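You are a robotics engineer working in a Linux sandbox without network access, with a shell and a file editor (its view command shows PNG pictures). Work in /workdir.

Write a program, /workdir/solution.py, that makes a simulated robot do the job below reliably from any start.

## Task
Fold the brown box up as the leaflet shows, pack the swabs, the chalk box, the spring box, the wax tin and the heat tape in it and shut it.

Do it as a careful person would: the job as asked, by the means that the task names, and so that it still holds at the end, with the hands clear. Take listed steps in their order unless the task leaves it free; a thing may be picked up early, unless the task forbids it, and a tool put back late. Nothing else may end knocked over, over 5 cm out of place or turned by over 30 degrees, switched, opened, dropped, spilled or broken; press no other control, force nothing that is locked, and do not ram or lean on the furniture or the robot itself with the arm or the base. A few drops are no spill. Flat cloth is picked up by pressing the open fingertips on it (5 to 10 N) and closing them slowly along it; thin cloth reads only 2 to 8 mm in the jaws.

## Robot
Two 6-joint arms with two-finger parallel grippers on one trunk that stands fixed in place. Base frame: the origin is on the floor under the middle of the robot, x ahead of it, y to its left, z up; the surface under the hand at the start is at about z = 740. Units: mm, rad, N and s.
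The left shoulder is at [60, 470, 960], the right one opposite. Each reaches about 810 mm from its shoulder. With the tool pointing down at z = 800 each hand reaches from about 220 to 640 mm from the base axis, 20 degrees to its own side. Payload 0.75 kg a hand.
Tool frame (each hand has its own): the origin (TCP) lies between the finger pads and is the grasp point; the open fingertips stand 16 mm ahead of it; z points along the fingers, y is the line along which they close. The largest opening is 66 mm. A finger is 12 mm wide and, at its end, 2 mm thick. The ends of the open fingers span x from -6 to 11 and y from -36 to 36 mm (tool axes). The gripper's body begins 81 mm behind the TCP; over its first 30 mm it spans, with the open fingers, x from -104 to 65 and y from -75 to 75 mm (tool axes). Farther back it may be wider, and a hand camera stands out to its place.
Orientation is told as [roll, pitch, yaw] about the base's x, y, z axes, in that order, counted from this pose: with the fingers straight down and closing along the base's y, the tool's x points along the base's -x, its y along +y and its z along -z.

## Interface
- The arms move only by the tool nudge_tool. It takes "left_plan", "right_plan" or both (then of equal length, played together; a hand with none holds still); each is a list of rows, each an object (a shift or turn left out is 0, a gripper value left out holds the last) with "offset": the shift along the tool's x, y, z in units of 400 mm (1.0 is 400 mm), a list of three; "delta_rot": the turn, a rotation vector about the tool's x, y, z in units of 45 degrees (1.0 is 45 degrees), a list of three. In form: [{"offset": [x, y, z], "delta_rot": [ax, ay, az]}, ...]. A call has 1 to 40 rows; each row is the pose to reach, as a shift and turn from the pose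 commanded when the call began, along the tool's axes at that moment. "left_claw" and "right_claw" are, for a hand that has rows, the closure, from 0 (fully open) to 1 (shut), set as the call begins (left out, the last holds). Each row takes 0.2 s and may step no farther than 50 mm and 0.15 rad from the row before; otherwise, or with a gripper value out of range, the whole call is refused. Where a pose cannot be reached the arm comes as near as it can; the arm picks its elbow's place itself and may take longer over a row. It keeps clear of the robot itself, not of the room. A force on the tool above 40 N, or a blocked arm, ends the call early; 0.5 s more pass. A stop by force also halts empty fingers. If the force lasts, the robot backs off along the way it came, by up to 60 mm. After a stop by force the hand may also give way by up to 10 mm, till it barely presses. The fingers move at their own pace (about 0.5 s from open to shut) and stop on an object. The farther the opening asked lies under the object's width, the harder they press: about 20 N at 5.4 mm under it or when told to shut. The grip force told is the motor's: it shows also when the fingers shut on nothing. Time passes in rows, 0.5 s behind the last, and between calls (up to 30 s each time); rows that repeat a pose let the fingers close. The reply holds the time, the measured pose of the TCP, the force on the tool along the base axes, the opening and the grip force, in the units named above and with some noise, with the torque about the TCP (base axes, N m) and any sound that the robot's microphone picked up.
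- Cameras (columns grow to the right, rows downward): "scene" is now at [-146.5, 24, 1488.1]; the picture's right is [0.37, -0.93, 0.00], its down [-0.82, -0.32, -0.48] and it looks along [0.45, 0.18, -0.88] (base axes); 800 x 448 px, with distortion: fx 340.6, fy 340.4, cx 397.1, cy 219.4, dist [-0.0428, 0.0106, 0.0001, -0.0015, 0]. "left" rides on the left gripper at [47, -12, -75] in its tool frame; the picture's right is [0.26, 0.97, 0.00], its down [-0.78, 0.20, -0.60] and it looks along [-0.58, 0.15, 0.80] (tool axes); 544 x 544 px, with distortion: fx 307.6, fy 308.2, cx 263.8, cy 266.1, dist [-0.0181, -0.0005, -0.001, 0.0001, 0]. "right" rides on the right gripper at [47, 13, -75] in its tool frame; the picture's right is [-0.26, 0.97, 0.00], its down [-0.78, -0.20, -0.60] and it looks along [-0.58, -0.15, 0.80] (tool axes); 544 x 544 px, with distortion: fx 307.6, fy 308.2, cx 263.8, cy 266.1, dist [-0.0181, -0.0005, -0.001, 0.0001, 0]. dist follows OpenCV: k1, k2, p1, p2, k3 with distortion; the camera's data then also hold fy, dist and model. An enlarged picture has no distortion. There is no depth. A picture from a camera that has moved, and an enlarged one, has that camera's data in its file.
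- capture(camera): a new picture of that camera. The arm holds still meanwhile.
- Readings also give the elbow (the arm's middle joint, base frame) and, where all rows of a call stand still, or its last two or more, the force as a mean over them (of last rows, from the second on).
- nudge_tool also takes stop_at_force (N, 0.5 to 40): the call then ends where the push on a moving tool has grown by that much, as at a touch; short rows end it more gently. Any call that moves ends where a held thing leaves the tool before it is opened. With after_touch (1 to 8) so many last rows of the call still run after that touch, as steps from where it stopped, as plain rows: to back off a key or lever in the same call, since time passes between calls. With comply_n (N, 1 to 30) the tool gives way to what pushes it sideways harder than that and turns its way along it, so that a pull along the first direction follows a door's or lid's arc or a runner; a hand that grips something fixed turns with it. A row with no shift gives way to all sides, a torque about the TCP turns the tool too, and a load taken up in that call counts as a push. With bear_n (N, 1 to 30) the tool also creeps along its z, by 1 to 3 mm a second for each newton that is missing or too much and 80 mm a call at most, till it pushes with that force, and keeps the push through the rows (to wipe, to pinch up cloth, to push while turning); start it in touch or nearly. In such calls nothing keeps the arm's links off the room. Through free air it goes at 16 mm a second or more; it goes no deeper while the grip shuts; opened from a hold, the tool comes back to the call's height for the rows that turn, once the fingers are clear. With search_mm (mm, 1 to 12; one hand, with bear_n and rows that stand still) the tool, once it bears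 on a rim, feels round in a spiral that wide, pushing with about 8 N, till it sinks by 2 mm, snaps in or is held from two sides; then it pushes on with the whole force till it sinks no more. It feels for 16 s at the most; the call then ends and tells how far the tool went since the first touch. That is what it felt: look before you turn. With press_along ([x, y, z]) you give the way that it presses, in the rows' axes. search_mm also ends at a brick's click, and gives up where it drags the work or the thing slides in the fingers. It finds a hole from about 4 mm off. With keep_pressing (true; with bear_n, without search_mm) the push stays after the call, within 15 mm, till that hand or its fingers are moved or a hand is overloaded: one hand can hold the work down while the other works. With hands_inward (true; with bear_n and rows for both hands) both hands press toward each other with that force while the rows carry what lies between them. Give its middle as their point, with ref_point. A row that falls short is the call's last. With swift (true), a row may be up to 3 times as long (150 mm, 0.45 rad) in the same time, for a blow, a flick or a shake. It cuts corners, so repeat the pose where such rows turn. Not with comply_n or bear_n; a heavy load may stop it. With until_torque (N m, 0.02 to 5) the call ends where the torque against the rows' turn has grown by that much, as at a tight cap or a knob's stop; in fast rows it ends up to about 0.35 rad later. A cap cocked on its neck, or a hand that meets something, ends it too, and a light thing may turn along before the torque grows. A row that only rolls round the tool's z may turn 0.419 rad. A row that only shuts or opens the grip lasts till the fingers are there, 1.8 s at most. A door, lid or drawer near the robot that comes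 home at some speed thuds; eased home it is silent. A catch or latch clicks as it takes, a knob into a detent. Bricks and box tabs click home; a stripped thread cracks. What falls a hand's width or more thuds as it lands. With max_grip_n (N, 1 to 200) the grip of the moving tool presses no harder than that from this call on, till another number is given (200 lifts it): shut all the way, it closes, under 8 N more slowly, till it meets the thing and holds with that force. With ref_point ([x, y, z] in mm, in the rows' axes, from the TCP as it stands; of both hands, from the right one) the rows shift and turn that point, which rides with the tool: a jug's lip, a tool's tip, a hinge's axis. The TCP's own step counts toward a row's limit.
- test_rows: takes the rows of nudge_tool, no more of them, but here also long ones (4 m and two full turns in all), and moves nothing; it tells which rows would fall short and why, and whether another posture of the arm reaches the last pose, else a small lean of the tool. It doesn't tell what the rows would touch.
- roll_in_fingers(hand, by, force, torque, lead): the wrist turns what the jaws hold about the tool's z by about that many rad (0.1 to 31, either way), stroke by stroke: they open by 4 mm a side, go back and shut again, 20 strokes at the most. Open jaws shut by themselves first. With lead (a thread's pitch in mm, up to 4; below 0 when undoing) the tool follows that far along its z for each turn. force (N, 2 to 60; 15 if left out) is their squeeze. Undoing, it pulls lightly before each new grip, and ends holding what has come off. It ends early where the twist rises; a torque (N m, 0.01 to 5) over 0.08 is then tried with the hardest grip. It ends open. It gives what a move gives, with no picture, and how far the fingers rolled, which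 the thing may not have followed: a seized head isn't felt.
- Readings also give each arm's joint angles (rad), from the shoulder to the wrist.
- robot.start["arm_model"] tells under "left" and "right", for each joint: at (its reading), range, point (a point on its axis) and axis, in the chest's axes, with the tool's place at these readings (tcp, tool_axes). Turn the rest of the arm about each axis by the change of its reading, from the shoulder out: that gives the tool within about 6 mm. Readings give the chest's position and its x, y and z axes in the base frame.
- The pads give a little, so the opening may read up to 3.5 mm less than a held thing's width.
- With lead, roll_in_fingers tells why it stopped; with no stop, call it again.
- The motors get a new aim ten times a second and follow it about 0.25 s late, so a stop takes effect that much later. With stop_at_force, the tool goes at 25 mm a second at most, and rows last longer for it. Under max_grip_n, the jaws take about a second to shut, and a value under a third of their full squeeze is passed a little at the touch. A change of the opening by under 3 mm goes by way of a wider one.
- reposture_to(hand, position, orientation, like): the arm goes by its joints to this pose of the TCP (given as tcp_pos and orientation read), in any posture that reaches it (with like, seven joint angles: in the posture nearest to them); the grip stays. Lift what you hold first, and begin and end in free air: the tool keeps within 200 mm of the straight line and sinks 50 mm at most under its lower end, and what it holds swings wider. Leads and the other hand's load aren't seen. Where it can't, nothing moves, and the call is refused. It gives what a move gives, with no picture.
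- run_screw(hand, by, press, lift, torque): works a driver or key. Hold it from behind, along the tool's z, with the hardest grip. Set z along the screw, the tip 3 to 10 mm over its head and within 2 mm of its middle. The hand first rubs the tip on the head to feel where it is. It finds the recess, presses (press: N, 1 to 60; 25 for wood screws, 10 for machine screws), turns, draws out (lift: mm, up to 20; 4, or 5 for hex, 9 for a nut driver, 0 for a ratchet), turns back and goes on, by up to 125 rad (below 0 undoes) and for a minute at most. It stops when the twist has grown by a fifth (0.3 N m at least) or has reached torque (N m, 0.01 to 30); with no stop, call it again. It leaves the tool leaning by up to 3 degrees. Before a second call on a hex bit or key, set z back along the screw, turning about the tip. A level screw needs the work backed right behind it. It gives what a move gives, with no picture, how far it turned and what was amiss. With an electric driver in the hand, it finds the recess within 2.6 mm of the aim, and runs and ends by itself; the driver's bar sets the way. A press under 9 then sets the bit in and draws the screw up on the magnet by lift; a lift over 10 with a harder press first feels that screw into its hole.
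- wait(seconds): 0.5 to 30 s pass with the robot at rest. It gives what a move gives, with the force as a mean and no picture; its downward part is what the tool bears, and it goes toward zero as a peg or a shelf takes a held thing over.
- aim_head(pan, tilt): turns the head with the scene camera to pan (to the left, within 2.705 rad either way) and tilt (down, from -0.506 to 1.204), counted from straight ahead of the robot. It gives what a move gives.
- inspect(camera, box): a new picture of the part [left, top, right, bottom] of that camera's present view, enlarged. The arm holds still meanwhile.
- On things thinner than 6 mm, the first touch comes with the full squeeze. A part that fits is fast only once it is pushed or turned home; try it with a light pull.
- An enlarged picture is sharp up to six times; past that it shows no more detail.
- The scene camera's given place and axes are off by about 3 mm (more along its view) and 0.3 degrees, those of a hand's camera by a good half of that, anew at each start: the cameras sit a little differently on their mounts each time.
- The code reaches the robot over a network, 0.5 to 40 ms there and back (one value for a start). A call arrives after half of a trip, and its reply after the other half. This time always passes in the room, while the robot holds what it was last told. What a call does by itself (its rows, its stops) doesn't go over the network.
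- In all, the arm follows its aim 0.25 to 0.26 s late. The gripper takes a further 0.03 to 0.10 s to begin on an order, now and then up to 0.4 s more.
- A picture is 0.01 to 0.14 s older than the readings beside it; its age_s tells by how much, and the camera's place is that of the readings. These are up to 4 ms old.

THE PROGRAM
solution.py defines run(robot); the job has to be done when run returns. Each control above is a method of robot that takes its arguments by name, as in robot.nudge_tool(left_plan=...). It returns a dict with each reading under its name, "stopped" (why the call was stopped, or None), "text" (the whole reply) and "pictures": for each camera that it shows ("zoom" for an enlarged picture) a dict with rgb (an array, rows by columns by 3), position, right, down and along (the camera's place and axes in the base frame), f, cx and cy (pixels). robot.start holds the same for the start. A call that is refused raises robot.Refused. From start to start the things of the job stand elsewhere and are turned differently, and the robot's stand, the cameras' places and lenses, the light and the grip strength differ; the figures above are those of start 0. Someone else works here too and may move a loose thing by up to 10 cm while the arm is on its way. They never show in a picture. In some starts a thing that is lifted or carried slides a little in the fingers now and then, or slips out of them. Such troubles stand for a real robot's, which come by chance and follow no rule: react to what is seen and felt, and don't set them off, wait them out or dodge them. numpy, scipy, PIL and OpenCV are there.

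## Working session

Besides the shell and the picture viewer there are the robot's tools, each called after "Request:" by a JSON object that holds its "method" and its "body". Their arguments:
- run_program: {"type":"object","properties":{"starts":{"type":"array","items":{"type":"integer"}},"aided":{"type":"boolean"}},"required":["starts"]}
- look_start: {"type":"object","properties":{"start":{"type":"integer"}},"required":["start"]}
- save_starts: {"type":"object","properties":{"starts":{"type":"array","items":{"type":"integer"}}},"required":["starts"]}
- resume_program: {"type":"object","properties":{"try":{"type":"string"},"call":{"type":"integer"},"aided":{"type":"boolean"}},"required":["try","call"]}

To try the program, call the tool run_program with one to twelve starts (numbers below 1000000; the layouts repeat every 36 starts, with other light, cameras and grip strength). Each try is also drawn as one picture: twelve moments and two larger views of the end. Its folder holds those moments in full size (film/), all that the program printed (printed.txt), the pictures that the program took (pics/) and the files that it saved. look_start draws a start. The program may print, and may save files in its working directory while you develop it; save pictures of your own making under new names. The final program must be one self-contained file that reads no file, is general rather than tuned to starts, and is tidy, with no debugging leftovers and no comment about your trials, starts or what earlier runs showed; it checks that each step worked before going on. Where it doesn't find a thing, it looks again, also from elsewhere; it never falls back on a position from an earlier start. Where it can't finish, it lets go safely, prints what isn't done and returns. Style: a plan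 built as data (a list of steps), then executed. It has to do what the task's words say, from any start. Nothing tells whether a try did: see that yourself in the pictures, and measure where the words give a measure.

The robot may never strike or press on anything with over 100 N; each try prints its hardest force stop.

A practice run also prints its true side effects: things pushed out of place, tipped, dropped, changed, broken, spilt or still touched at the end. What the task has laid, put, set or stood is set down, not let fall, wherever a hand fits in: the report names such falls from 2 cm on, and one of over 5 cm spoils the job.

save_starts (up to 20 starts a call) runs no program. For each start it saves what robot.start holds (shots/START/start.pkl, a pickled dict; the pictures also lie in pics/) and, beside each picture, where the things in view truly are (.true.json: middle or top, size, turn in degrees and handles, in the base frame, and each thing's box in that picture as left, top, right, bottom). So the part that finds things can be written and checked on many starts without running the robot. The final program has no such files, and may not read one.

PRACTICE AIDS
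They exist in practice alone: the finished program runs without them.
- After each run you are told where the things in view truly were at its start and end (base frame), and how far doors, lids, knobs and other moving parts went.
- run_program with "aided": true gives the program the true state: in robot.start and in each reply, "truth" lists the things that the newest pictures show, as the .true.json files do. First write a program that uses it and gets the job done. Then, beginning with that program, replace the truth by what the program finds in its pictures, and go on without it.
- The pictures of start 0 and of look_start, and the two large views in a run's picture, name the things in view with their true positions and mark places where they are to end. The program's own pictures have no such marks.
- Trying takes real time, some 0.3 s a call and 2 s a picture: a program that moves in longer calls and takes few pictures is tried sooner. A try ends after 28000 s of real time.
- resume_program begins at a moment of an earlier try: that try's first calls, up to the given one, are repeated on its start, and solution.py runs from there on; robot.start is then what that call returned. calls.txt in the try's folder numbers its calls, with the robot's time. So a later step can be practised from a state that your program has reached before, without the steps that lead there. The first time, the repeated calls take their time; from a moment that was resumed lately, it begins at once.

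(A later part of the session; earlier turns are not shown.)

Request:
{"method": "run_program", "body": {"starts": [180001,180003,180004,180005,180006,180008,180009,180011,180012,180014,180017,180019]}}

```text
start 180001: the program ran to its end; ended at 880 s after 479 calls; force stops 0; side effects: none; picture: runs/102_start180001/film.png
truly, at the start (base frame, mm): brown box middle [411.0, -210.0, 741.0], turned 170.0 degrees; swabs middle [394.0, 64.0, 750.0], turned 95.0 degrees; brown box inside top [411.0, -212.0, 743.0], turned 170.0 degrees; chalk box middle [495.0, 63.0, 749.0], turned -179.0 degrees; spring box middle [440.0, 196.0, 750.0], turned 89.0 degrees; wax tin middle [574.0, 146.0, 750.0], turned -84.0 degrees; heat tape middle [319.0, 127.0, 749.0], turned 47.0 degrees; brown box right side middle [282.0, -188.0, 741.0], turned to 0.0 degrees (shut 90.0, open 0.0); brown box right front ear middle [304.0, -67.0, 741.0], turned to -0.0 degrees (shut 90.0, open 0.0); brown box front wall middle [432.0, -92.0, 741.0], turned to -0.0 degrees (shut 90.0, open 0.0); brown box right back ear middle [262.0, -306.0, 741.0], turned to 0.0 degrees (shut 90.0, open 0.0); brown box wall top middle [437.0, -65.0, 741.0], turned to -0.0 degrees (shut 90.0, open 0.0); brown box inner wall middle [442.0, -38.0, 741.0], turned to 0.0 degrees (shut 90.0, open 0.0); brown box back wall middle [390.0, -329.0, 741.0], turned to -0.0 degrees (shut 90.0, open 0.0); brown box left side middle [540.0, -233.0, 741.0], turned to 0.0 degrees (shut 90.0, open 0.0); brown box left front ear middle [561.0, -113.0, 741.0], turned to -0.0 degrees (shut 90.0, open 0.0)
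truly, at the end (base frame, mm): brown box middle [383.0, -38.0, 741.0], turned -180.0 degrees; brown box inside top [383.0, -40.0, 743.0], turned -180.0 degrees; cross bar middle [402.0, 555.0, 749.0], turned 1.0 degrees; baby sleeve middle [421.0, 623.0, 746.0], turned -91.0 degrees; spacer block middle [575.0, 558.0, 751.0], turned -3.0 degrees; brown box back wall middle [384.0, -135.0, 766.0], turned to 90.5 degrees (shut 90.0, open 0.0)
truly, parts that move: brown box right side turns from 90 (shut) to 0 (open) degrees: 0 at the start, 0 to 155.2 on the way, 89.8 at the end; brown box right front ear turns from 90 (shut) to 0 (open) degrees: -0 at the start, -55 to 154 on the way, 89.6 at the end; brown box front wall turns from 90 (shut) to 0 (open) degrees: -0 at the start, -3.8 to 90.6 on the way, 89.4 at the end; brown box right back ear turns from 90 (shut) to 0 (open) degrees: 0 at the start, -55.4 to 154.6 on the way, 89.9 at the end; brown box wall top turns from 90 (shut) to 0 (open) degrees: -0 at the start, -0.3 to 97.9 on the way, 90.4 at the end; brown box inner wall turns from 90 (shut) to 0 (open) degrees: 0 at the start, 0 to 108.9 on the way, 88.8 at the end; brown box back wall turns from 90 (shut) to 0 (open) degrees: -0 at the start, -0.9 to 90.5 on the way, 90.5 at the end; brown box left side turns from 90 (shut) to 0 (open) degrees: 0 at the start, 0 to 150 on the way, 89.4 at the end
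Done: the box is folded, packed and shut.

start 180003: the program ran to its end; ended at 929 s after 512 calls; force stops 0; side effects: none; picture: runs/102_start180003/film.png
truly, at the start (base frame, mm): brown box middle [448.0, -107.0, 741.0], turned 146.0 degrees; swabs middle [502.0, 284.0, 750.0], turned 86.0 degrees; brown box inside top [447.0, -108.0, 743.0], turned 146.0 degrees; chalk box middle [270.0, 243.0, 749.0], turned -83.0 degrees; spring box middle [357.0, 202.0, 750.0], turned 147.0 degrees; wax tin middle [466.0, 149.0, 750.0], turned -44.0 degrees; heat tape middle [602.0, 136.0, 749.0], turned 83.0 degrees; brown box right back ear middle [272.0, -132.0, 741.0], turned to 0.0 degrees (shut 90.0, open 0.0); brown box right side middle [340.0, -33.0, 741.0], turned to 0.0 degrees (shut 90.0, open 0.0); brown box back wall middle [380.0, -206.0, 741.0], turned to -0.0 degrees (shut 90.0, open 0.0); brown box right lid wing middle [213.0, -236.0, 741.0], turned to 0.0 degrees (shut 90.0, open 0.0); brown box right front ear middle [410.0, 68.0, 741.0], turned to -0.0 degrees (shut 90.0, open 0.0); brown box lid middle [314.0, -302.0, 741.0], turned to 0.0 degrees (shut 90.0, open 0.0); brown box front wall middle [516.0, -7.0, 741.0], turned to -0.0 degrees (shut 90.0, open 0.0); brown box wall top middle [532.0, 15.0, 741.0], turned to -0.0 degrees (shut 90.0, open 0.0); brown box inner wall middle [547.0, 38.0, 741.0], turned to 0.0 degrees (shut 90.0, open 0.0)
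truly, at the end (base frame, mm): brown box middle [383.0, -23.0, 741.0], turned 179.0 degrees; brown box inside top [383.0, -25.0, 743.0], turned 179.0 degrees; cross bar middle [352.0, 655.0, 749.0], turned 1.0 degrees; spacer block middle [525.0, 658.0, 751.0], turned -3.0 degrees; baby sleeve middle [371.0, 723.0, 746.0], turned -91.0 degrees
truly, parts that move: brown box right back ear turns from 90 (shut) to 0 (open) degrees: 0 at the start, -51.8 to 155 on the way, 90 at the end; brown box right side turns from 90 (shut) to 0 (open) degrees: 0 at the start, 0 to 154.2 on the way, 89.9 at the end; brown box back wall turns from 90 (shut) to 0 (open) degrees: -0 at the start, -0.6 to 26.8 on the way, 26.7 at the end; brown box right lid wing turns from 90 (shut) to 0 (open) degrees: 0 at the start, 0 to 108.1 on the way, 87.8 at the end; brown box right front ear turns from 90 (shut) to 0 (open) degrees: -0 at the start, -51.4 to 154.1 on the way, 89.6 at the end; brown box lid turns from 90 (shut) to 0 (open) degrees: 0 at the start, -6.8 to 91.9 on the way, 91.9 at the end; brown box front wall turns from 90 (shut) to 0 (open) degrees: -0 at the start, -3.3 to 90.5 on the way, 89.4 at the end; brown box wall top turns from 90 (shut) to 0 (open) degrees: -0 at the start, -0.2 to 98 on the way, 91.2 at the end
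Done: the box is folded, packed and shut.

start 180004: the program ran to its end; ended at 865 s after 474 calls; force stops 0; side effects: none; picture: runs/102_start180004/film.png
truly, at the start (base frame, mm): brown box middle [424.0, -106.0, 741.0], turned 162.0 degrees; swabs middle [457.0, 245.0, 750.0], turned 59.0 degrees; brown box inside top [423.0, -108.0, 743.0], turned 162.0 degrees; chalk box middle [617.0, 123.0, 749.0], turned -96.0 degrees; spring box middle [348.0, 215.0, 750.0], turned -102.0 degrees; wax tin middle [503.0, 141.0, 750.0], turned 86.0 degrees; heat tape middle [318.0, 137.0, 749.0], turned 179.0 degrees; brown box right side middle [299.0, -66.0, 741.0], turned to 0.0 degrees (shut 90.0, open 0.0); brown box right front ear middle [338.0, 51.0, 741.0], turned to -0.0 degrees (shut 90.0, open 0.0); brown box right back ear middle [262.0, -180.0, 741.0], turned to 0.0 degrees (shut 90.0, open 0.0); brown box front wall middle [461.0, 9.0, 741.0], turned to -0.0 degrees (shut 90.0, open 0.0); brown box inner wall middle [478.0, 60.0, 741.0], turned to 0.0 degrees (shut 90.0, open 0.0); brown box back wall middle [386.0, -221.0, 741.0], turned to -0.0 degrees (shut 90.0, open 0.0); brown box wall top middle [470.0, 35.0, 741.0], turned to -0.0 degrees (shut 90.0, open 0.0); brown box right lid wing middle [234.0, -296.0, 741.0], turned to 0.0 degrees (shut 90.0, open 0.0); brown box left side middle [548.0, -147.0, 741.0], turned to 0.0 degrees (shut 90.0, open 0.0)
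truly, at the end (base frame, mm): brown box middle [374.0, -36.0, 741.0], turned -180.0 degrees; brown box inside top [374.0, -38.0, 743.0], turned -180.0 degrees; cross bar middle [402.0, 655.0, 749.0], turned 1.0 degrees; baby sleeve middle [421.0, 723.0, 746.0], turned -91.0 degrees; spacer block middle [575.0, 658.0, 751.0], turned -3.0 degrees; brown box back wall middle [374.0, -133.0, 766.0], turned to 90.2 degrees (shut 90.0, open 0.0)
truly, parts that move: brown box right side turns from 90 (shut) to 0 (open) degrees: 0 at the start, 0 to 152.9 on the way, 89.7 at the end; brown box right front ear turns from 90 (shut) to 0 (open) degrees: -0 at the start, -45.5 to 154 on the way, 89.6 at the end; brown box right back ear turns from 90 (shut) to 0 (open) degrees: 0 at the start, -46 to 154.6 on the way, 89.9 at the end; brown box front wall turns from 90 (shut) to 0 (open) degrees: -0 at the start, -4.2 to 90.6 on the way, 89.4 at the end; brown box inner wall turns from 90 (shut) to 0 (open) degrees: 0 at the start, 0 to 109.5 on the way, 86.2 at the end; brown box back wall turns from 90 (shut) to 0 (open) degrees: -0 at the start, -1.2 to 90.2 on the way, 90.2 at the end; brown box wall top turns from 90 (shut) to 0 (open) degrees: -0 at the start, -0.2 to 97.9 on the way, 92.9 at the end; brown box right lid wing turns from 90 (shut) to 0 (open) degrees: 0 at the start, 0 to 107.7 on the way, 87.8 at the end
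Done: the box is folded, packed and shut.

start 180005: the program ran to its end; ended at 921 s after 518 calls; force stops 0; side effects: none; picture: runs/102_start180005/film.png
truly, at the start (base frame, mm): brown box middle [476.0, -180.0, 741.0], turned 164.0 degrees; swabs middle [436.0, 130.0, 750.0], turned -91.0 degrees; brown box inside top [475.0, -182.0, 743.0], turned 164.0 degrees; chalk box middle [488.0, 311.0, 749.0], turned -1.0 degrees; spring box middle [576.0, 243.0, 750.0], turned 15.0 degrees; wax tin middle [341.0, 58.0, 750.0], turned 22.0 degrees; heat tape middle [360.0, 177.0, 749.0], turned -153.0 degrees; brown box right side middle [350.0, -145.0, 741.0], turned to 0.0 degrees (shut 90.0, open 0.0); brown box right front ear middle [383.0, -27.0, 741.0], turned to -0.0 degrees (shut 90.0, open 0.0); brown box right back ear middle [317.0, -260.0, 741.0], turned to 0.0 degrees (shut 90.0, open 0.0); brown box front wall middle [509.0, -64.0, 741.0], turned to -0.0 degrees (shut 90.0, open 0.0); brown box wall top middle [516.0, -38.0, 741.0], turned to -0.0 degrees (shut 90.0, open 0.0); brown box inner wall middle [523.0, -12.0, 741.0], turned to 0.0 degrees (shut 90.0, open 0.0); brown box back wall middle [443.0, -296.0, 741.0], turned to -0.0 degrees (shut 90.0, open 0.0); brown box right lid wing middle [294.0, -378.0, 741.0], turned to 0.0 degrees (shut 90.0, open 0.0); brown box left side middle [601.0, -216.0, 741.0], turned to 0.0 degrees (shut 90.0, open 0.0)
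truly, at the end (base frame, mm): brown box middle [385.0, -27.0, 741.0], turned -178.0 degrees; brown box inside top [385.0, -29.0, 743.0], turned -178.0 degrees; cross bar middle [402.0, 655.0, 749.0], turned 1.0 degrees; baby sleeve middle [421.0, 723.0, 746.0], turned -91.0 degrees; spacer block middle [575.0, 658.0, 751.0], turned -3.0 degrees
truly, parts that move: brown box right side turns from 90 (shut) to 0 (open) degrees: 0 at the start, 0 to 152 on the way, 89.7 at the end; brown box right front ear turns from 90 (shut) to 0 (open) degrees: -0 at the start, -43.3 to 154.5 on the way, 89.6 at the end; brown box right back ear turns from 90 (shut) to 0 (open) degrees: 0 at the start, -43.8 to 154.6 on the way, 89.9 at the end; brown box front wall turns from 90 (shut) to 0 (open) degrees: -0 at the start, -2 to 90.6 on the way, 89.4 at the end; brown box wall top turns from 90 (shut) to 0 (open) degrees: -0 at the start, -0.2 to 97.8 on the way, 90.8 at the end; brown box inner wall turns from 90 (shut) to 0 (open) degrees: 0 at the start, 0 to 109.6 on the way, 88.3 at the end; brown box back wall turns from 90 (shut) to 0 (open) degrees: -0 at the start, -0.8 to 27.3 on the way, 26.5 at the end; brown box right lid wing turns from 90 (shut) to 0 (open) degrees: 0 at the start, 0 to 108.6 on the way, 87.8 at the end
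Done: the box is folded, packed and shut.

start 180006: the program ran to its end; ended at 952 s after 530 calls; force stops 0; side effects: none; picture: runs/102_start180006/film.png
truly, at the start (base frame, mm): brown box middle [511.0, -368.0, 741.0], turned 179.0 degrees; swabs middle [546.0, 244.0, 750.0], turned 72.0 degrees; brown box inside top [511.0, -370.0, 743.0], turned 179.0 degrees; chalk box middle [525.0, 72.0, 749.0], turned -112.0 degrees; spring box middle [344.0, 145.0, 750.0], turned -102.0 degrees; wax tin middle [317.0, 16.0, 750.0], turned 88.0 degrees; heat tape middle [425.0, 78.0, 749.0], turned -98.0 degrees; brown box right side middle [380.0, -367.0, 741.0], turned to 0.0 degrees (shut 90.0, open 0.0); brown box right front ear middle [382.0, -245.0, 741.0], turned to -0.0 degrees (shut 90.0, open 0.0); brown box front wall middle [513.0, -248.0, 741.0], turned to -0.0 degrees (shut 90.0, open 0.0); brown box wall top middle [513.0, -220.0, 741.0], turned to -0.0 degrees (shut 90.0, open 0.0); brown box inner wall middle [513.0, -193.0, 741.0], turned to 0.0 degrees (shut 90.0, open 0.0); brown box right back ear middle [379.0, -487.0, 741.0], turned to 0.0 degrees (shut 90.0, open 0.0); brown box back wall middle [510.0, -489.0, 741.0], turned to -0.0 degrees (shut 90.0, open 0.0); brown box left side middle [642.0, -370.0, 741.0], turned to 0.0 degrees (shut 90.0, open 0.0); brown box left front ear middle [643.0, -247.0, 741.0], turned to -0.0 degrees (shut 90.0, open 0.0)
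truly, at the end (base frame, mm): brown box middle [383.0, -19.0, 741.0], turned 179.0 degrees; brown box inside top [383.0, -21.0, 743.0], turned 179.0 degrees; cross bar middle [402.0, 555.0, 749.0], turned 1.0 degrees; baby sleeve middle [421.0, 623.0, 746.0], turned -91.0 degrees; spacer block middle [575.0, 558.0, 751.0], turned -3.0 degrees
truly, parts that move: brown box right side turns from 90 (shut) to 0 (open) degrees: 0 at the start, 0 to 151.6 on the way, 89.4 at the end; brown box right front ear turns from 90 (shut) to 0 (open) degrees: -0 at the start, -40.5 to 154.5 on the way, 89.6 at the end; brown box front wall turns from 90 (shut) to 0 (open) degrees: -0 at the start, -1.1 to 90.6 on the way, 89.4 at the end; brown box wall top turns from 90 (shut) to 0 (open) degrees: -0 at the start, -0.2 to 97.9 on the way, 91.9 at the end; brown box inner wall turns from 90 (shut) to 0 (open) degrees: 0 at the start, 0 to 109.3 on the way, 87.2 at the end; brown box right back ear turns from 90 (shut) to 0 (open) degrees: 0 at the start, -40.9 to 153.9 on the way, 89.9 at the end; brown box back wall turns from 90 (shut) to 0 (open) degrees: -0 at the start, -1.5 to 27.9 on the way, 27.4 at the end; brown box left side turns from 90 (shut) to 0 (open) degrees: 0 at the start, 0 to 150.6 on the way, 89.4 at the end
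Done: the box is folded, packed and shut.

start 180008: the program ran to its end; ended at 941 s after 524 calls; force stops 0; side effects: none; picture: runs/102_start180008/film.png
truly, at the start (base frame, mm): brown box middle [422.0, -317.0, 741.0], turned 176.0 degrees; swabs middle [343.0, -36.0, 750.0], turned -30.0 degrees; brown box inside top [422.0, -319.0, 743.0], turned 176.0 degrees; chalk box middle [309.0, 163.0, 749.0], turned -45.0 degrees; spring box middle [551.0, -2.0, 750.0], turned 159.0 degrees; wax tin middle [405.0, 63.0, 750.0], turned -137.0 degrees; heat tape middle [603.0, -103.0, 749.0], turned 129.0 degrees; brown box back wall middle [415.0, -438.0, 741.0], turned to -0.0 degrees (shut 90.0, open 0.0); brown box left side middle [553.0, -325.0, 741.0], turned to 0.0 degrees (shut 90.0, open 0.0); brown box left back ear middle [545.0, -445.0, 741.0], turned to 0.0 degrees (shut 90.0, open 0.0); box leaflet middle [704.0, -464.0, 873.0], turned -85.0 degrees; brown box right side middle [292.0, -309.0, 741.0], turned to 0.0 degrees (shut 90.0, open 0.0); brown box right back ear middle [285.0, -429.0, 741.0], turned to 0.0 degrees (shut 90.0, open 0.0); brown box front wall middle [430.0, -196.0, 741.0], turned to -0.0 degrees (shut 90.0, open 0.0); brown box lid middle [408.0, -553.0, 741.0], turned to 0.0 degrees (shut 90.0, open 0.0); brown box left lid wing middle [528.0, -564.0, 741.0], turned to 0.0 degrees (shut 90.0, open 0.0)
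truly, at the end (base frame, mm): brown box middle [377.0, -26.0, 741.0], turned -179.0 degrees; brown box inside top [377.0, -27.0, 743.0], turned -179.0 degrees; cross bar middle [352.0, 505.0, 749.0], turned 1.0 degrees; baby sleeve middle [371.0, 573.0, 746.0], turned -91.0 degrees; spacer block middle [525.0, 508.0, 751.0], turned -3.0 degrees; box leaflet middle [704.0, -464.0, 873.0], turned -85.0 degrees
truly, parts that move: brown box back wall turns from 90 (shut) to 0 (open) degrees: -0 at the start, -1 to 33.3 on the way, 30.1 at the end; brown box left side turns from 90 (shut) to 0 (open) degrees: 0 at the start, 0 to 150.2 on the way, 89.7 at the end; brown box left back ear turns from 90 (shut) to 0 (open) degrees: 0 at the start, -34.2 to 152.7 on the way, 89.9 at the end; brown box right side turns from 90 (shut) to 0 (open) degrees: 0 at the start, 0 to 151.8 on the way, 89.6 at the end; brown box right back ear turns from 90 (shut) to 0 (open) degrees: 0 at the start, -41.2 to 154.3 on the way, 89.8 at the end; brown box front wall turns from 90 (shut) to 0 (open) degrees: -0 at the start, -1.7 to 90.6 on the way, 89.4 at the end; brown box lid turns from 90 (shut) to 0 (open) degrees: 0 at the start, -8.5 to 91.7 on the way, 91.7 at the end; brown box left lid wing turns from 90 (shut) to 0 (open) degrees: 0 at the start, 0 to 150.3 on the way, 89.7 at the end
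Could not fold in the far wing: the far wing springs back too far.
Done: the box is folded, packed and shut.

start 180009: the program ran to its end; ended at 961 s after 539 calls; force stops 1, the hardest at 40 N; side effects: none; picture: runs/102_start180009/film.png
truly, at the start (base frame, mm): brown box middle [380.0, -268.0, 741.0], turned 156.0 degrees; swabs middle [442.0, 50.0, 750.0], turned -43.0 degrees; brown box inside top [379.0, -270.0, 743.0], turned 156.0 degrees; chalk box middle [307.0, 12.0, 749.0], turned -157.0 degrees; spring box middle [336.0, 114.0, 750.0], turned 171.0 degrees; wax tin middle [516.0, -37.0, 750.0], turned -173.0 degrees; heat tape middle [458.0, 189.0, 749.0], turned -35.0 degrees; brown box left side middle [499.0, -321.0, 741.0], turned to 0.0 degrees (shut 90.0, open 0.0); brown box back wall middle [331.0, -379.0, 741.0], turned to -0.0 degrees (shut 90.0, open 0.0); brown box front wall middle [429.0, -158.0, 741.0], turned to -0.0 degrees (shut 90.0, open 0.0); brown box left back ear middle [450.0, -431.0, 741.0], turned to 0.0 degrees (shut 90.0, open 0.0); brown box left front ear middle [549.0, -209.0, 741.0], turned to -0.0 degrees (shut 90.0, open 0.0); brown box wall top middle [440.0, -133.0, 741.0], turned to -0.0 degrees (shut 90.0, open 0.0); brown box right side middle [260.0, -216.0, 741.0], turned to 0.0 degrees (shut 90.0, open 0.0); brown box inner wall middle [450.0, -108.0, 741.0], turned to 0.0 degrees (shut 90.0, open 0.0); box leaflet middle [704.0, -299.0, 873.0], turned -94.0 degrees
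truly, at the end (base frame, mm): brown box middle [384.0, -28.0, 741.0], turned -179.0 degrees; brown box inside top [384.0, -30.0, 743.0], turned -179.0 degrees; cross bar middle [352.0, 505.0, 749.0], turned 1.0 degrees; baby sleeve middle [371.0, 573.0, 746.0], turned -91.0 degrees; spacer block middle [525.0, 508.0, 751.0], turned -3.0 degrees; box leaflet middle [704.0, -299.0, 873.0], turned -94.0 degrees
truly, parts that move: brown box left side turns from 90 (shut) to 0 (open) degrees: 0 at the start, 0 to 149.8 on the way, 89.4 at the end; brown box back wall turns from 90 (shut) to 0 (open) degrees: -0 at the start, -1.1 to 29.9 on the way, 29.4 at the end; brown box front wall turns from 90 (shut) to 0 (open) degrees: -0 at the start, -3.8 to 90.6 on the way, 89.4 at the end; brown box left back ear turns from 90 (shut) to 0 (open) degrees: 0 at the start, -33.1 to 151.9 on the way, 89.9 at the end; brown box left front ear turns from 90 (shut) to 0 (open) degrees: -0 at the start, -32.6 to 150.7 on the way, 89.6 at the end; brown box wall top turns from 90 (shut) to 0 (open) degrees: -0 at the start, -0.2 to 98 on the way, 90 at the end; brown box right side turns from 90 (shut) to 0 (open) degrees: 0 at the start, 0 to 157 on the way, 89.9 at the end; brown box inner wall turns from 90 (shut) to 0 (open) degrees: 0 at the start, 0 to 109.2 on the way, 89.1 at the end
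Could not slide the flat box into reach: a move ended early: stopped in row 3 (right hand): the force on the tool passed its limit at 40 N (the readings are from after the stop); the commanded pose is now the measured one.
Done: the box is folded, packed and shut.

start 180011: the program ran to its end; ended at 910 s after 496 calls; force stops 1, the hardest at 40 N; side effects: none; picture: runs/102_start180011/film.png
truly, at the start (base frame, mm): brown box middle [444.0, -95.0, 741.0], turned -165.0 degrees; swabs middle [378.0, 301.0, 750.0], turned -83.0 degrees; brown box inside top [444.0, -96.0, 743.0], turned -165.0 degrees; chalk box middle [659.0, 253.0, 749.0], turned 72.0 degrees; spring box middle [495.0, 238.0, 750.0], turned -179.0 degrees; wax tin middle [432.0, 168.0, 750.0], turned -118.0 degrees; heat tape middle [327.0, 157.0, 749.0], turned 78.0 degrees; brown box right front ear middle [287.0, -9.0, 741.0], turned to -0.0 degrees (shut 90.0, open 0.0); brown box right side middle [318.0, -128.0, 741.0], turned to 0.0 degrees (shut 90.0, open 0.0); brown box inner wall middle [399.0, 75.0, 741.0], turned to 0.0 degrees (shut 90.0, open 0.0); brown box front wall middle [413.0, 22.0, 741.0], turned to -0.0 degrees (shut 90.0, open 0.0); brown box wall top middle [406.0, 49.0, 741.0], turned to -0.0 degrees (shut 90.0, open 0.0); brown box right back ear middle [348.0, -244.0, 741.0], turned to 0.0 degrees (shut 90.0, open 0.0); brown box left front ear middle [539.0, 57.0, 741.0], turned to -0.0 degrees (shut 90.0, open 0.0); brown box back wall middle [475.0, -211.0, 741.0], turned to -0.0 degrees (shut 90.0, open 0.0); brown box left side middle [570.0, -61.0, 741.0], turned to 0.0 degrees (shut 90.0, open 0.0)
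truly, at the end (base frame, mm): brown box middle [392.0, -29.0, 741.0], turned 179.0 degrees; brown box inside top [392.0, -31.0, 743.0], turned 179.0 degrees; cross bar middle [402.0, 705.0, 749.0], turned 1.0 degrees; spacer block middle [575.0, 708.0, 751.0], turned -3.0 degrees; baby sleeve middle [421.0, 773.0, 746.0], turned -91.0 degrees
truly, parts that move: brown box right front ear turns from 90 (shut) to 0 (open) degrees: -0 at the start, -48.6 to 153.3 on the way, 89.6 at the end; brown box right side turns from 90 (shut) to 0 (open) degrees: 0 at the start, 0 to 153.5 on the way, 89.6 at the end; brown box inner wall turns from 90 (shut) to 0 (open) degrees: 0 at the start, 0 to 109.6 on the way, 88.2 at the end; brown box front wall turns from 90 (shut) to 0 (open) degrees: -0 at the start, -1.9 to 90.6 on the way, 89.4 at the end; brown box wall top turns from 90 (shut) to 0 (open) degrees: -0 at the start, -0.2 to 98.1 on the way, 91 at the end; brown box right back ear turns from 90 (shut) to 0 (open) degrees: 0 at the start, -49 to 153.7 on the way, 89.9 at the end; brown box left front ear turns from 90 (shut) to 0 (open) degrees: -0 at the start, -33.6 to 149.6 on the way, 89.6 at the end; brown box back wall turns from 90 (shut) to 0 (open) degrees: -0 at the start, -1.1 to 23.5 on the way, 23.3 at the end
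Could not fold up the far side: a move ended early: stopped in row 9 (right hand): the force on the tool passed its limit at 40 N (the readings are from after the stop); the commanded pose is now the measured one.
Done: the box is folded, packed and shut.

start 180012: the program ran to its end; ended at 889 s after 484 calls; force stops 0; side effects: none; picture: runs/102_start180012/film.png
truly, at the start (base frame, mm): brown box middle [416.0, -222.0, 741.0], turned 164.0 degrees; swabs middle [539.0, 92.0, 750.0], turned -127.0 degrees; brown box inside top [416.0, -224.0, 743.0], turned 164.0 degrees; chalk box middle [483.0, 248.0, 749.0], turned 98.0 degrees; spring box middle [318.0, 44.0, 750.0], turned 140.0 degrees; wax tin middle [321.0, 155.0, 750.0], turned -134.0 degrees; heat tape middle [419.0, 76.0, 749.0], turned -173.0 degrees; brown box right side middle [291.0, -187.0, 741.0], turned to 0.0 degrees (shut 90.0, open 0.0); brown box right front ear middle [324.0, -69.0, 741.0], turned to -0.0 degrees (shut 90.0, open 0.0); brown box front wall middle [449.0, -106.0, 741.0], turned to -0.0 degrees (shut 90.0, open 0.0); brown box right back ear middle [258.0, -302.0, 741.0], turned to 0.0 degrees (shut 90.0, open 0.0); brown box wall top middle [457.0, -80.0, 741.0], turned to -0.0 degrees (shut 90.0, open 0.0); brown box inner wall middle [464.0, -54.0, 741.0], turned to 0.0 degrees (shut 90.0, open 0.0); brown box back wall middle [383.0, -338.0, 741.0], turned to -0.0 degrees (shut 90.0, open 0.0); brown box left side middle [542.0, -258.0, 741.0], turned to 0.0 degrees (shut 90.0, open 0.0); brown box left front ear middle [575.0, -140.0, 741.0], turned to -0.0 degrees (shut 90.0, open 0.0)
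truly, at the end (base frame, mm): brown box middle [373.0, -23.0, 741.0], turned 179.0 degrees; brown box inside top [373.0, -25.0, 743.0], turned 179.0 degrees; cross bar middle [352.0, 605.0, 749.0], turned 1.0 degrees; spacer block middle [525.0, 608.0, 751.0], turned -3.0 degrees; baby sleeve middle [371.0, 673.0, 746.0], turned -91.0 degrees
truly, parts that move: brown box right side turns from 90 (shut) to 0 (open) degrees: 0 at the start, 0 to 152.7 on the way, 89.9 at the end; brown box right front ear turns from 90 (shut) to 0 (open) degrees: -0 at the start, -46.2 to 154.8 on the way, 89.6 at the end; brown box front wall turns from 90 (shut) to 0 (open) degrees: -0 at the start, -2.1 to 90.7 on the way, 89.4 at the end; brown box right back ear turns from 90 (shut) to 0 (open) degrees: 0 at the start, -46.7 to 153.9 on the way, 89.9 at the end; brown box wall top turns from 90 (shut) to 0 (open) degrees: -0 at the start, -0.2 to 97.9 on the way, 91.5 at the end; brown box inner wall turns from 90 (shut) to 0 (open) degrees: 0 at the start, 0 to 109.3 on the way, 87.6 at the end; brown box back wall turns from 90 (shut) to 0 (open) degrees: -0 at the start, -1.2 to 29.5 on the way, 28.9 at the end; brown box left side turns from 90 (shut) to 0 (open) degrees: 0 at the start, 0 to 150 on the way, 89.9 at the end
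Done: the box is folded, packed and shut.

start 180014: the program ran to its end; ended at 928 s after 534 calls; force stops 0; side effects: none; picture: runs/102_start180014/film.png
truly, at the start (base frame, mm): brown box middle [504.0, -298.0, 741.0], turned 177.0 degrees; swabs middle [506.0, 97.0, 750.0], turned -172.0 degrees; brown box inside top [504.0, -300.0, 743.0], turned 177.0 degrees; chalk box middle [347.0, -62.0, 749.0], turned 8.0 degrees; spring box middle [475.0, -28.0, 750.0], turned 83.0 degrees; wax tin middle [352.0, 228.0, 750.0], turned -121.0 degrees; heat tape middle [311.0, 10.0, 749.0], turned -15.0 degrees; brown box right front ear middle [381.0, -168.0, 741.0], turned to -0.0 degrees (shut 90.0, open 0.0); brown box right side middle [374.0, -290.0, 741.0], turned to 0.0 degrees (shut 90.0, open 0.0); brown box front wall middle [511.0, -177.0, 741.0], turned to -0.0 degrees (shut 90.0, open 0.0); brown box wall top middle [513.0, -150.0, 741.0], turned to -0.0 degrees (shut 90.0, open 0.0); brown box inner wall middle [514.0, -123.0, 741.0], turned to 0.0 degrees (shut 90.0, open 0.0); brown box right back ear middle [367.0, -410.0, 741.0], turned to 0.0 degrees (shut 90.0, open 0.0); brown box left front ear middle [642.0, -184.0, 741.0], turned to -0.0 degrees (shut 90.0, open 0.0); brown box back wall middle [497.0, -419.0, 741.0], turned to -0.0 degrees (shut 90.0, open 0.0); brown box left side middle [634.0, -306.0, 741.0], turned to 0.0 degrees (shut 90.0, open 0.0)
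truly, at the end (base frame, mm): brown box middle [381.0, -31.0, 741.0], turned 180.0 degrees; brown box inside top [381.0, -32.0, 743.0], turned 180.0 degrees; cross bar middle [402.0, 555.0, 749.0], turned 1.0 degrees; baby sleeve middle [421.0, 623.0, 746.0], turned -91.0 degrees; spacer block middle [575.0, 558.0, 751.0], turned -3.0 degrees
truly, parts that move: brown box right front ear turns from 90 (shut) to 0 (open) degrees: -0 at the start, -39.8 to 154.4 on the way, 89.6 at the end; brown box right side turns from 90 (shut) to 0 (open) degrees: 0 at the start, 0 to 151.5 on the way, 89.5 at the end; brown box front wall turns from 90 (shut) to 0 (open) degrees: -0 at the start, -2.7 to 90.6 on the way, 89.4 at the end; brown box wall top turns from 90 (shut) to 0 (open) degrees: -0 at the start, -0.2 to 97.9 on the way, 92.2 at the end; brown box inner wall turns from 90 (shut) to 0 (open) degrees: 0 at the start, 0 to 109.5 on the way, 86.9 at the end; brown box right back ear turns from 90 (shut) to 0 (open) degrees: 0 at the start, -40.3 to 155 on the way, 89.9 at the end; brown box left front ear turns from 90 (shut) to 0 (open) degrees: -0 at the start, -36.6 to 151.3 on the way, 89.6 at the end; brown box back wall turns from 90 (shut) to 0 (open) degrees: -0 at the start, -0.9 to 29 on the way, 28.7 at the end
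Done: the box is folded, packed and shut.

start 180017: the program ran to its end; ended at 914 s after 517 calls; force stops 0; side effects: none; picture: runs/102_start180017/film.png
truly, at the start (base frame, mm): brown box middle [406.0, -284.0, 741.0], turned -174.0 degrees; swabs middle [464.0, 14.0, 750.0], turned -108.0 degrees; brown box inside top [406.0, -285.0, 743.0], turned -174.0 degrees; chalk box middle [369.0, 153.0, 749.0], turned 77.0 degrees; spring box middle [574.0, 78.0, 750.0], turned -166.0 degrees; wax tin middle [499.0, 157.0, 750.0], turned -74.0 degrees; heat tape middle [366.0, 42.0, 749.0], turned 151.0 degrees; brown box left side middle [536.0, -270.0, 741.0], turned to 0.0 degrees (shut 90.0, open 0.0); brown box front wall middle [393.0, -163.0, 741.0], turned to -0.0 degrees (shut 90.0, open 0.0); brown box back wall middle [419.0, -404.0, 741.0], turned to -0.0 degrees (shut 90.0, open 0.0); brown box wall top middle [391.0, -136.0, 741.0], turned to -0.0 degrees (shut 90.0, open 0.0); brown box left front ear middle [523.0, -148.0, 741.0], turned to -0.0 degrees (shut 90.0, open 0.0); brown box right side middle [276.0, -297.0, 741.0], turned to 0.0 degrees (shut 90.0, open 0.0); brown box left back ear middle [549.0, -389.0, 741.0], turned to 0.0 degrees (shut 90.0, open 0.0); brown box inner wall middle [388.0, -109.0, 741.0], turned to 0.0 degrees (shut 90.0, open 0.0); brown box right front ear middle [264.0, -176.0, 741.0], turned to -0.0 degrees (shut 90.0, open 0.0)
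truly, at the end (base frame, mm): brown box middle [383.0, -25.0, 741.0], turned 179.0 degrees; brown box inside top [383.0, -26.0, 743.0], turned 179.0 degrees; cross bar middle [402.0, 555.0, 749.0], turned 1.0 degrees; baby sleeve middle [421.0, 623.0, 746.0], turned -91.0 degrees; spacer block middle [575.0, 558.0, 751.0], turned -3.0 degrees
truly, parts that move: brown box left side turns from 90 (shut) to 0 (open) degrees: 0 at the start, 0 to 150.2 on the way, 89.3 at the end; brown box front wall turns from 90 (shut) to 0 (open) degrees: -0 at the start, -3 to 90.6 on the way, 89.4 at the end; brown box back wall turns from 90 (shut) to 0 (open) degrees: -0 at the start, -0.8 to 26.8 on the way, 26.6 at the end; brown box wall top turns from 90 (shut) to 0 (open) degrees: -0 at the start, -0.2 to 97.8 on the way, 90.5 at the end; brown box left front ear turns from 90 (shut) to 0 (open) degrees: -0 at the start, -33.7 to 150.5 on the way, 89.6 at the end; brown box right side turns from 90 (shut) to 0 (open) degrees: 0 at the start, 0 to 152.1 on the way, 89.4 at the end; brown box left back ear turns from 90 (shut) to 0 (open) degrees: 0 at the start, -34.2 to 151.4 on the way, 89.9 at the end; brown box inner wall turns from 90 (shut) to 0 (open) degrees: 0 at the start, 0 to 109 on the way, 88.7 at the end
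Done: the box is folded, packed and shut.

start 180019: the program ran to its end; ended at 867 s after 478 calls; force stops 0; side effects: none; picture: runs/102_start180019/film.png
truly, at the start (base frame, mm): brown box middle [427.0, -236.0, 741.0], turned -174.0 degrees; swabs middle [351.0, 177.0, 750.0], turned 47.0 degrees; brown box inside top [427.0, -237.0, 743.0], turned -174.0 degrees; chalk box middle [576.0, 245.0, 749.0], turned 146.0 degrees; spring box middle [578.0, 54.0, 750.0], turned 82.0 degrees; wax tin middle [433.0, 281.0, 750.0], turned 83.0 degrees; heat tape middle [328.0, 60.0, 749.0], turned -132.0 degrees; brown box right front ear middle [284.0, -128.0, 741.0], turned to -0.0 degrees (shut 90.0, open 0.0); brown box inner wall middle [408.0, -62.0, 741.0], turned to 0.0 degrees (shut 90.0, open 0.0); brown box wall top middle [411.0, -88.0, 741.0], turned to -0.0 degrees (shut 90.0, open 0.0); brown box front wall middle [414.0, -116.0, 741.0], turned to -0.0 degrees (shut 90.0, open 0.0); brown box right side middle [297.0, -249.0, 741.0], turned to 0.0 degrees (shut 90.0, open 0.0); brown box left front ear middle [544.0, -100.0, 741.0], turned to -0.0 degrees (shut 90.0, open 0.0); brown box right back ear middle [309.0, -369.0, 741.0], turned to 0.0 degrees (shut 90.0, open 0.0); brown box left side middle [557.0, -222.0, 741.0], turned to 0.0 degrees (shut 90.0, open 0.0)
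truly, at the end (base frame, mm): brown box middle [373.0, -28.0, 741.0], turned -179.0 degrees; brown box inside top [373.0, -30.0, 743.0], turned -179.0 degrees; cross bar middle [402.0, 605.0, 749.0], turned 1.0 degrees; baby sleeve middle [421.0, 673.0, 746.0], turned -91.0 degrees; spacer block middle [575.0, 608.0, 751.0], turned -3.0 degrees
truly, parts that move: brown box right front ear turns from 90 (shut) to 0 (open) degrees: -0 at the start, -35.5 to 153.8 on the way, 89.6 at the end; brown box inner wall turns from 90 (shut) to 0 (open) degrees: 0 at the start, 0 to 109.4 on the way, 86.6 at the end; brown box wall top turns from 90 (shut) to 0 (open) degrees: -0 at the start, -0.2 to 97.8 on the way, 92.5 at the end; brown box front wall turns from 90 (shut) to 0 (open) degrees: -0 at the start, -3.1 to 90.6 on the way, 89.4 at the end; brown box right side turns from 90 (shut) to 0 (open) degrees: 0 at the start, 0 to 150.3 on the way, 89.5 at the end; brown box left front ear turns from 90 (shut) to 0 (open) degrees: -0 at the start, -35.2 to 149.4 on the way, 89.6 at the end; brown box right back ear turns from 90 (shut) to 0 (open) degrees: 0 at the start, -36 to 154.3 on the way, 89.9 at the end; brown box left side turns from 90 (shut) to 0 (open) degrees: 0 at the start, 0 to 150.6 on the way, 89.5 at the end
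Done: the box is folded, packed and shut.
```

```bash
cd /workdir && ls && cmp solution.py dev/final_v4.py && echo same && cd dev && cat ends.py && python ends.py 102
```

```text
dev
log.txt
mk.sh
mkfinal.sh
pics
runs
shots
solution.py
src
start0
same
from ld import *
ims=[]
for d in sorted(glob.glob('../runs/%s_*'%sys.argv[1])):
    z=sorted(glob.glob(d+'/pics/*zoom.png'),key=lambda f:int(os.path.basename(f).split('_')[0]))
    for f in (z[-2],z[-1]):
        im=cv2.imread(f)[...,::-1]; h,w=im.shape[:2]
        im=np.ascontiguousarray(cv2.resize(im[:,:min(w,int(h*1.2))],(300,250),interpolation=cv2.INTER_AREA)); cv2.putText(im,d[-3:],(4,16),0,.6,(255,0,0),2); ims.append(im)
sheet(ims,h=250)
```

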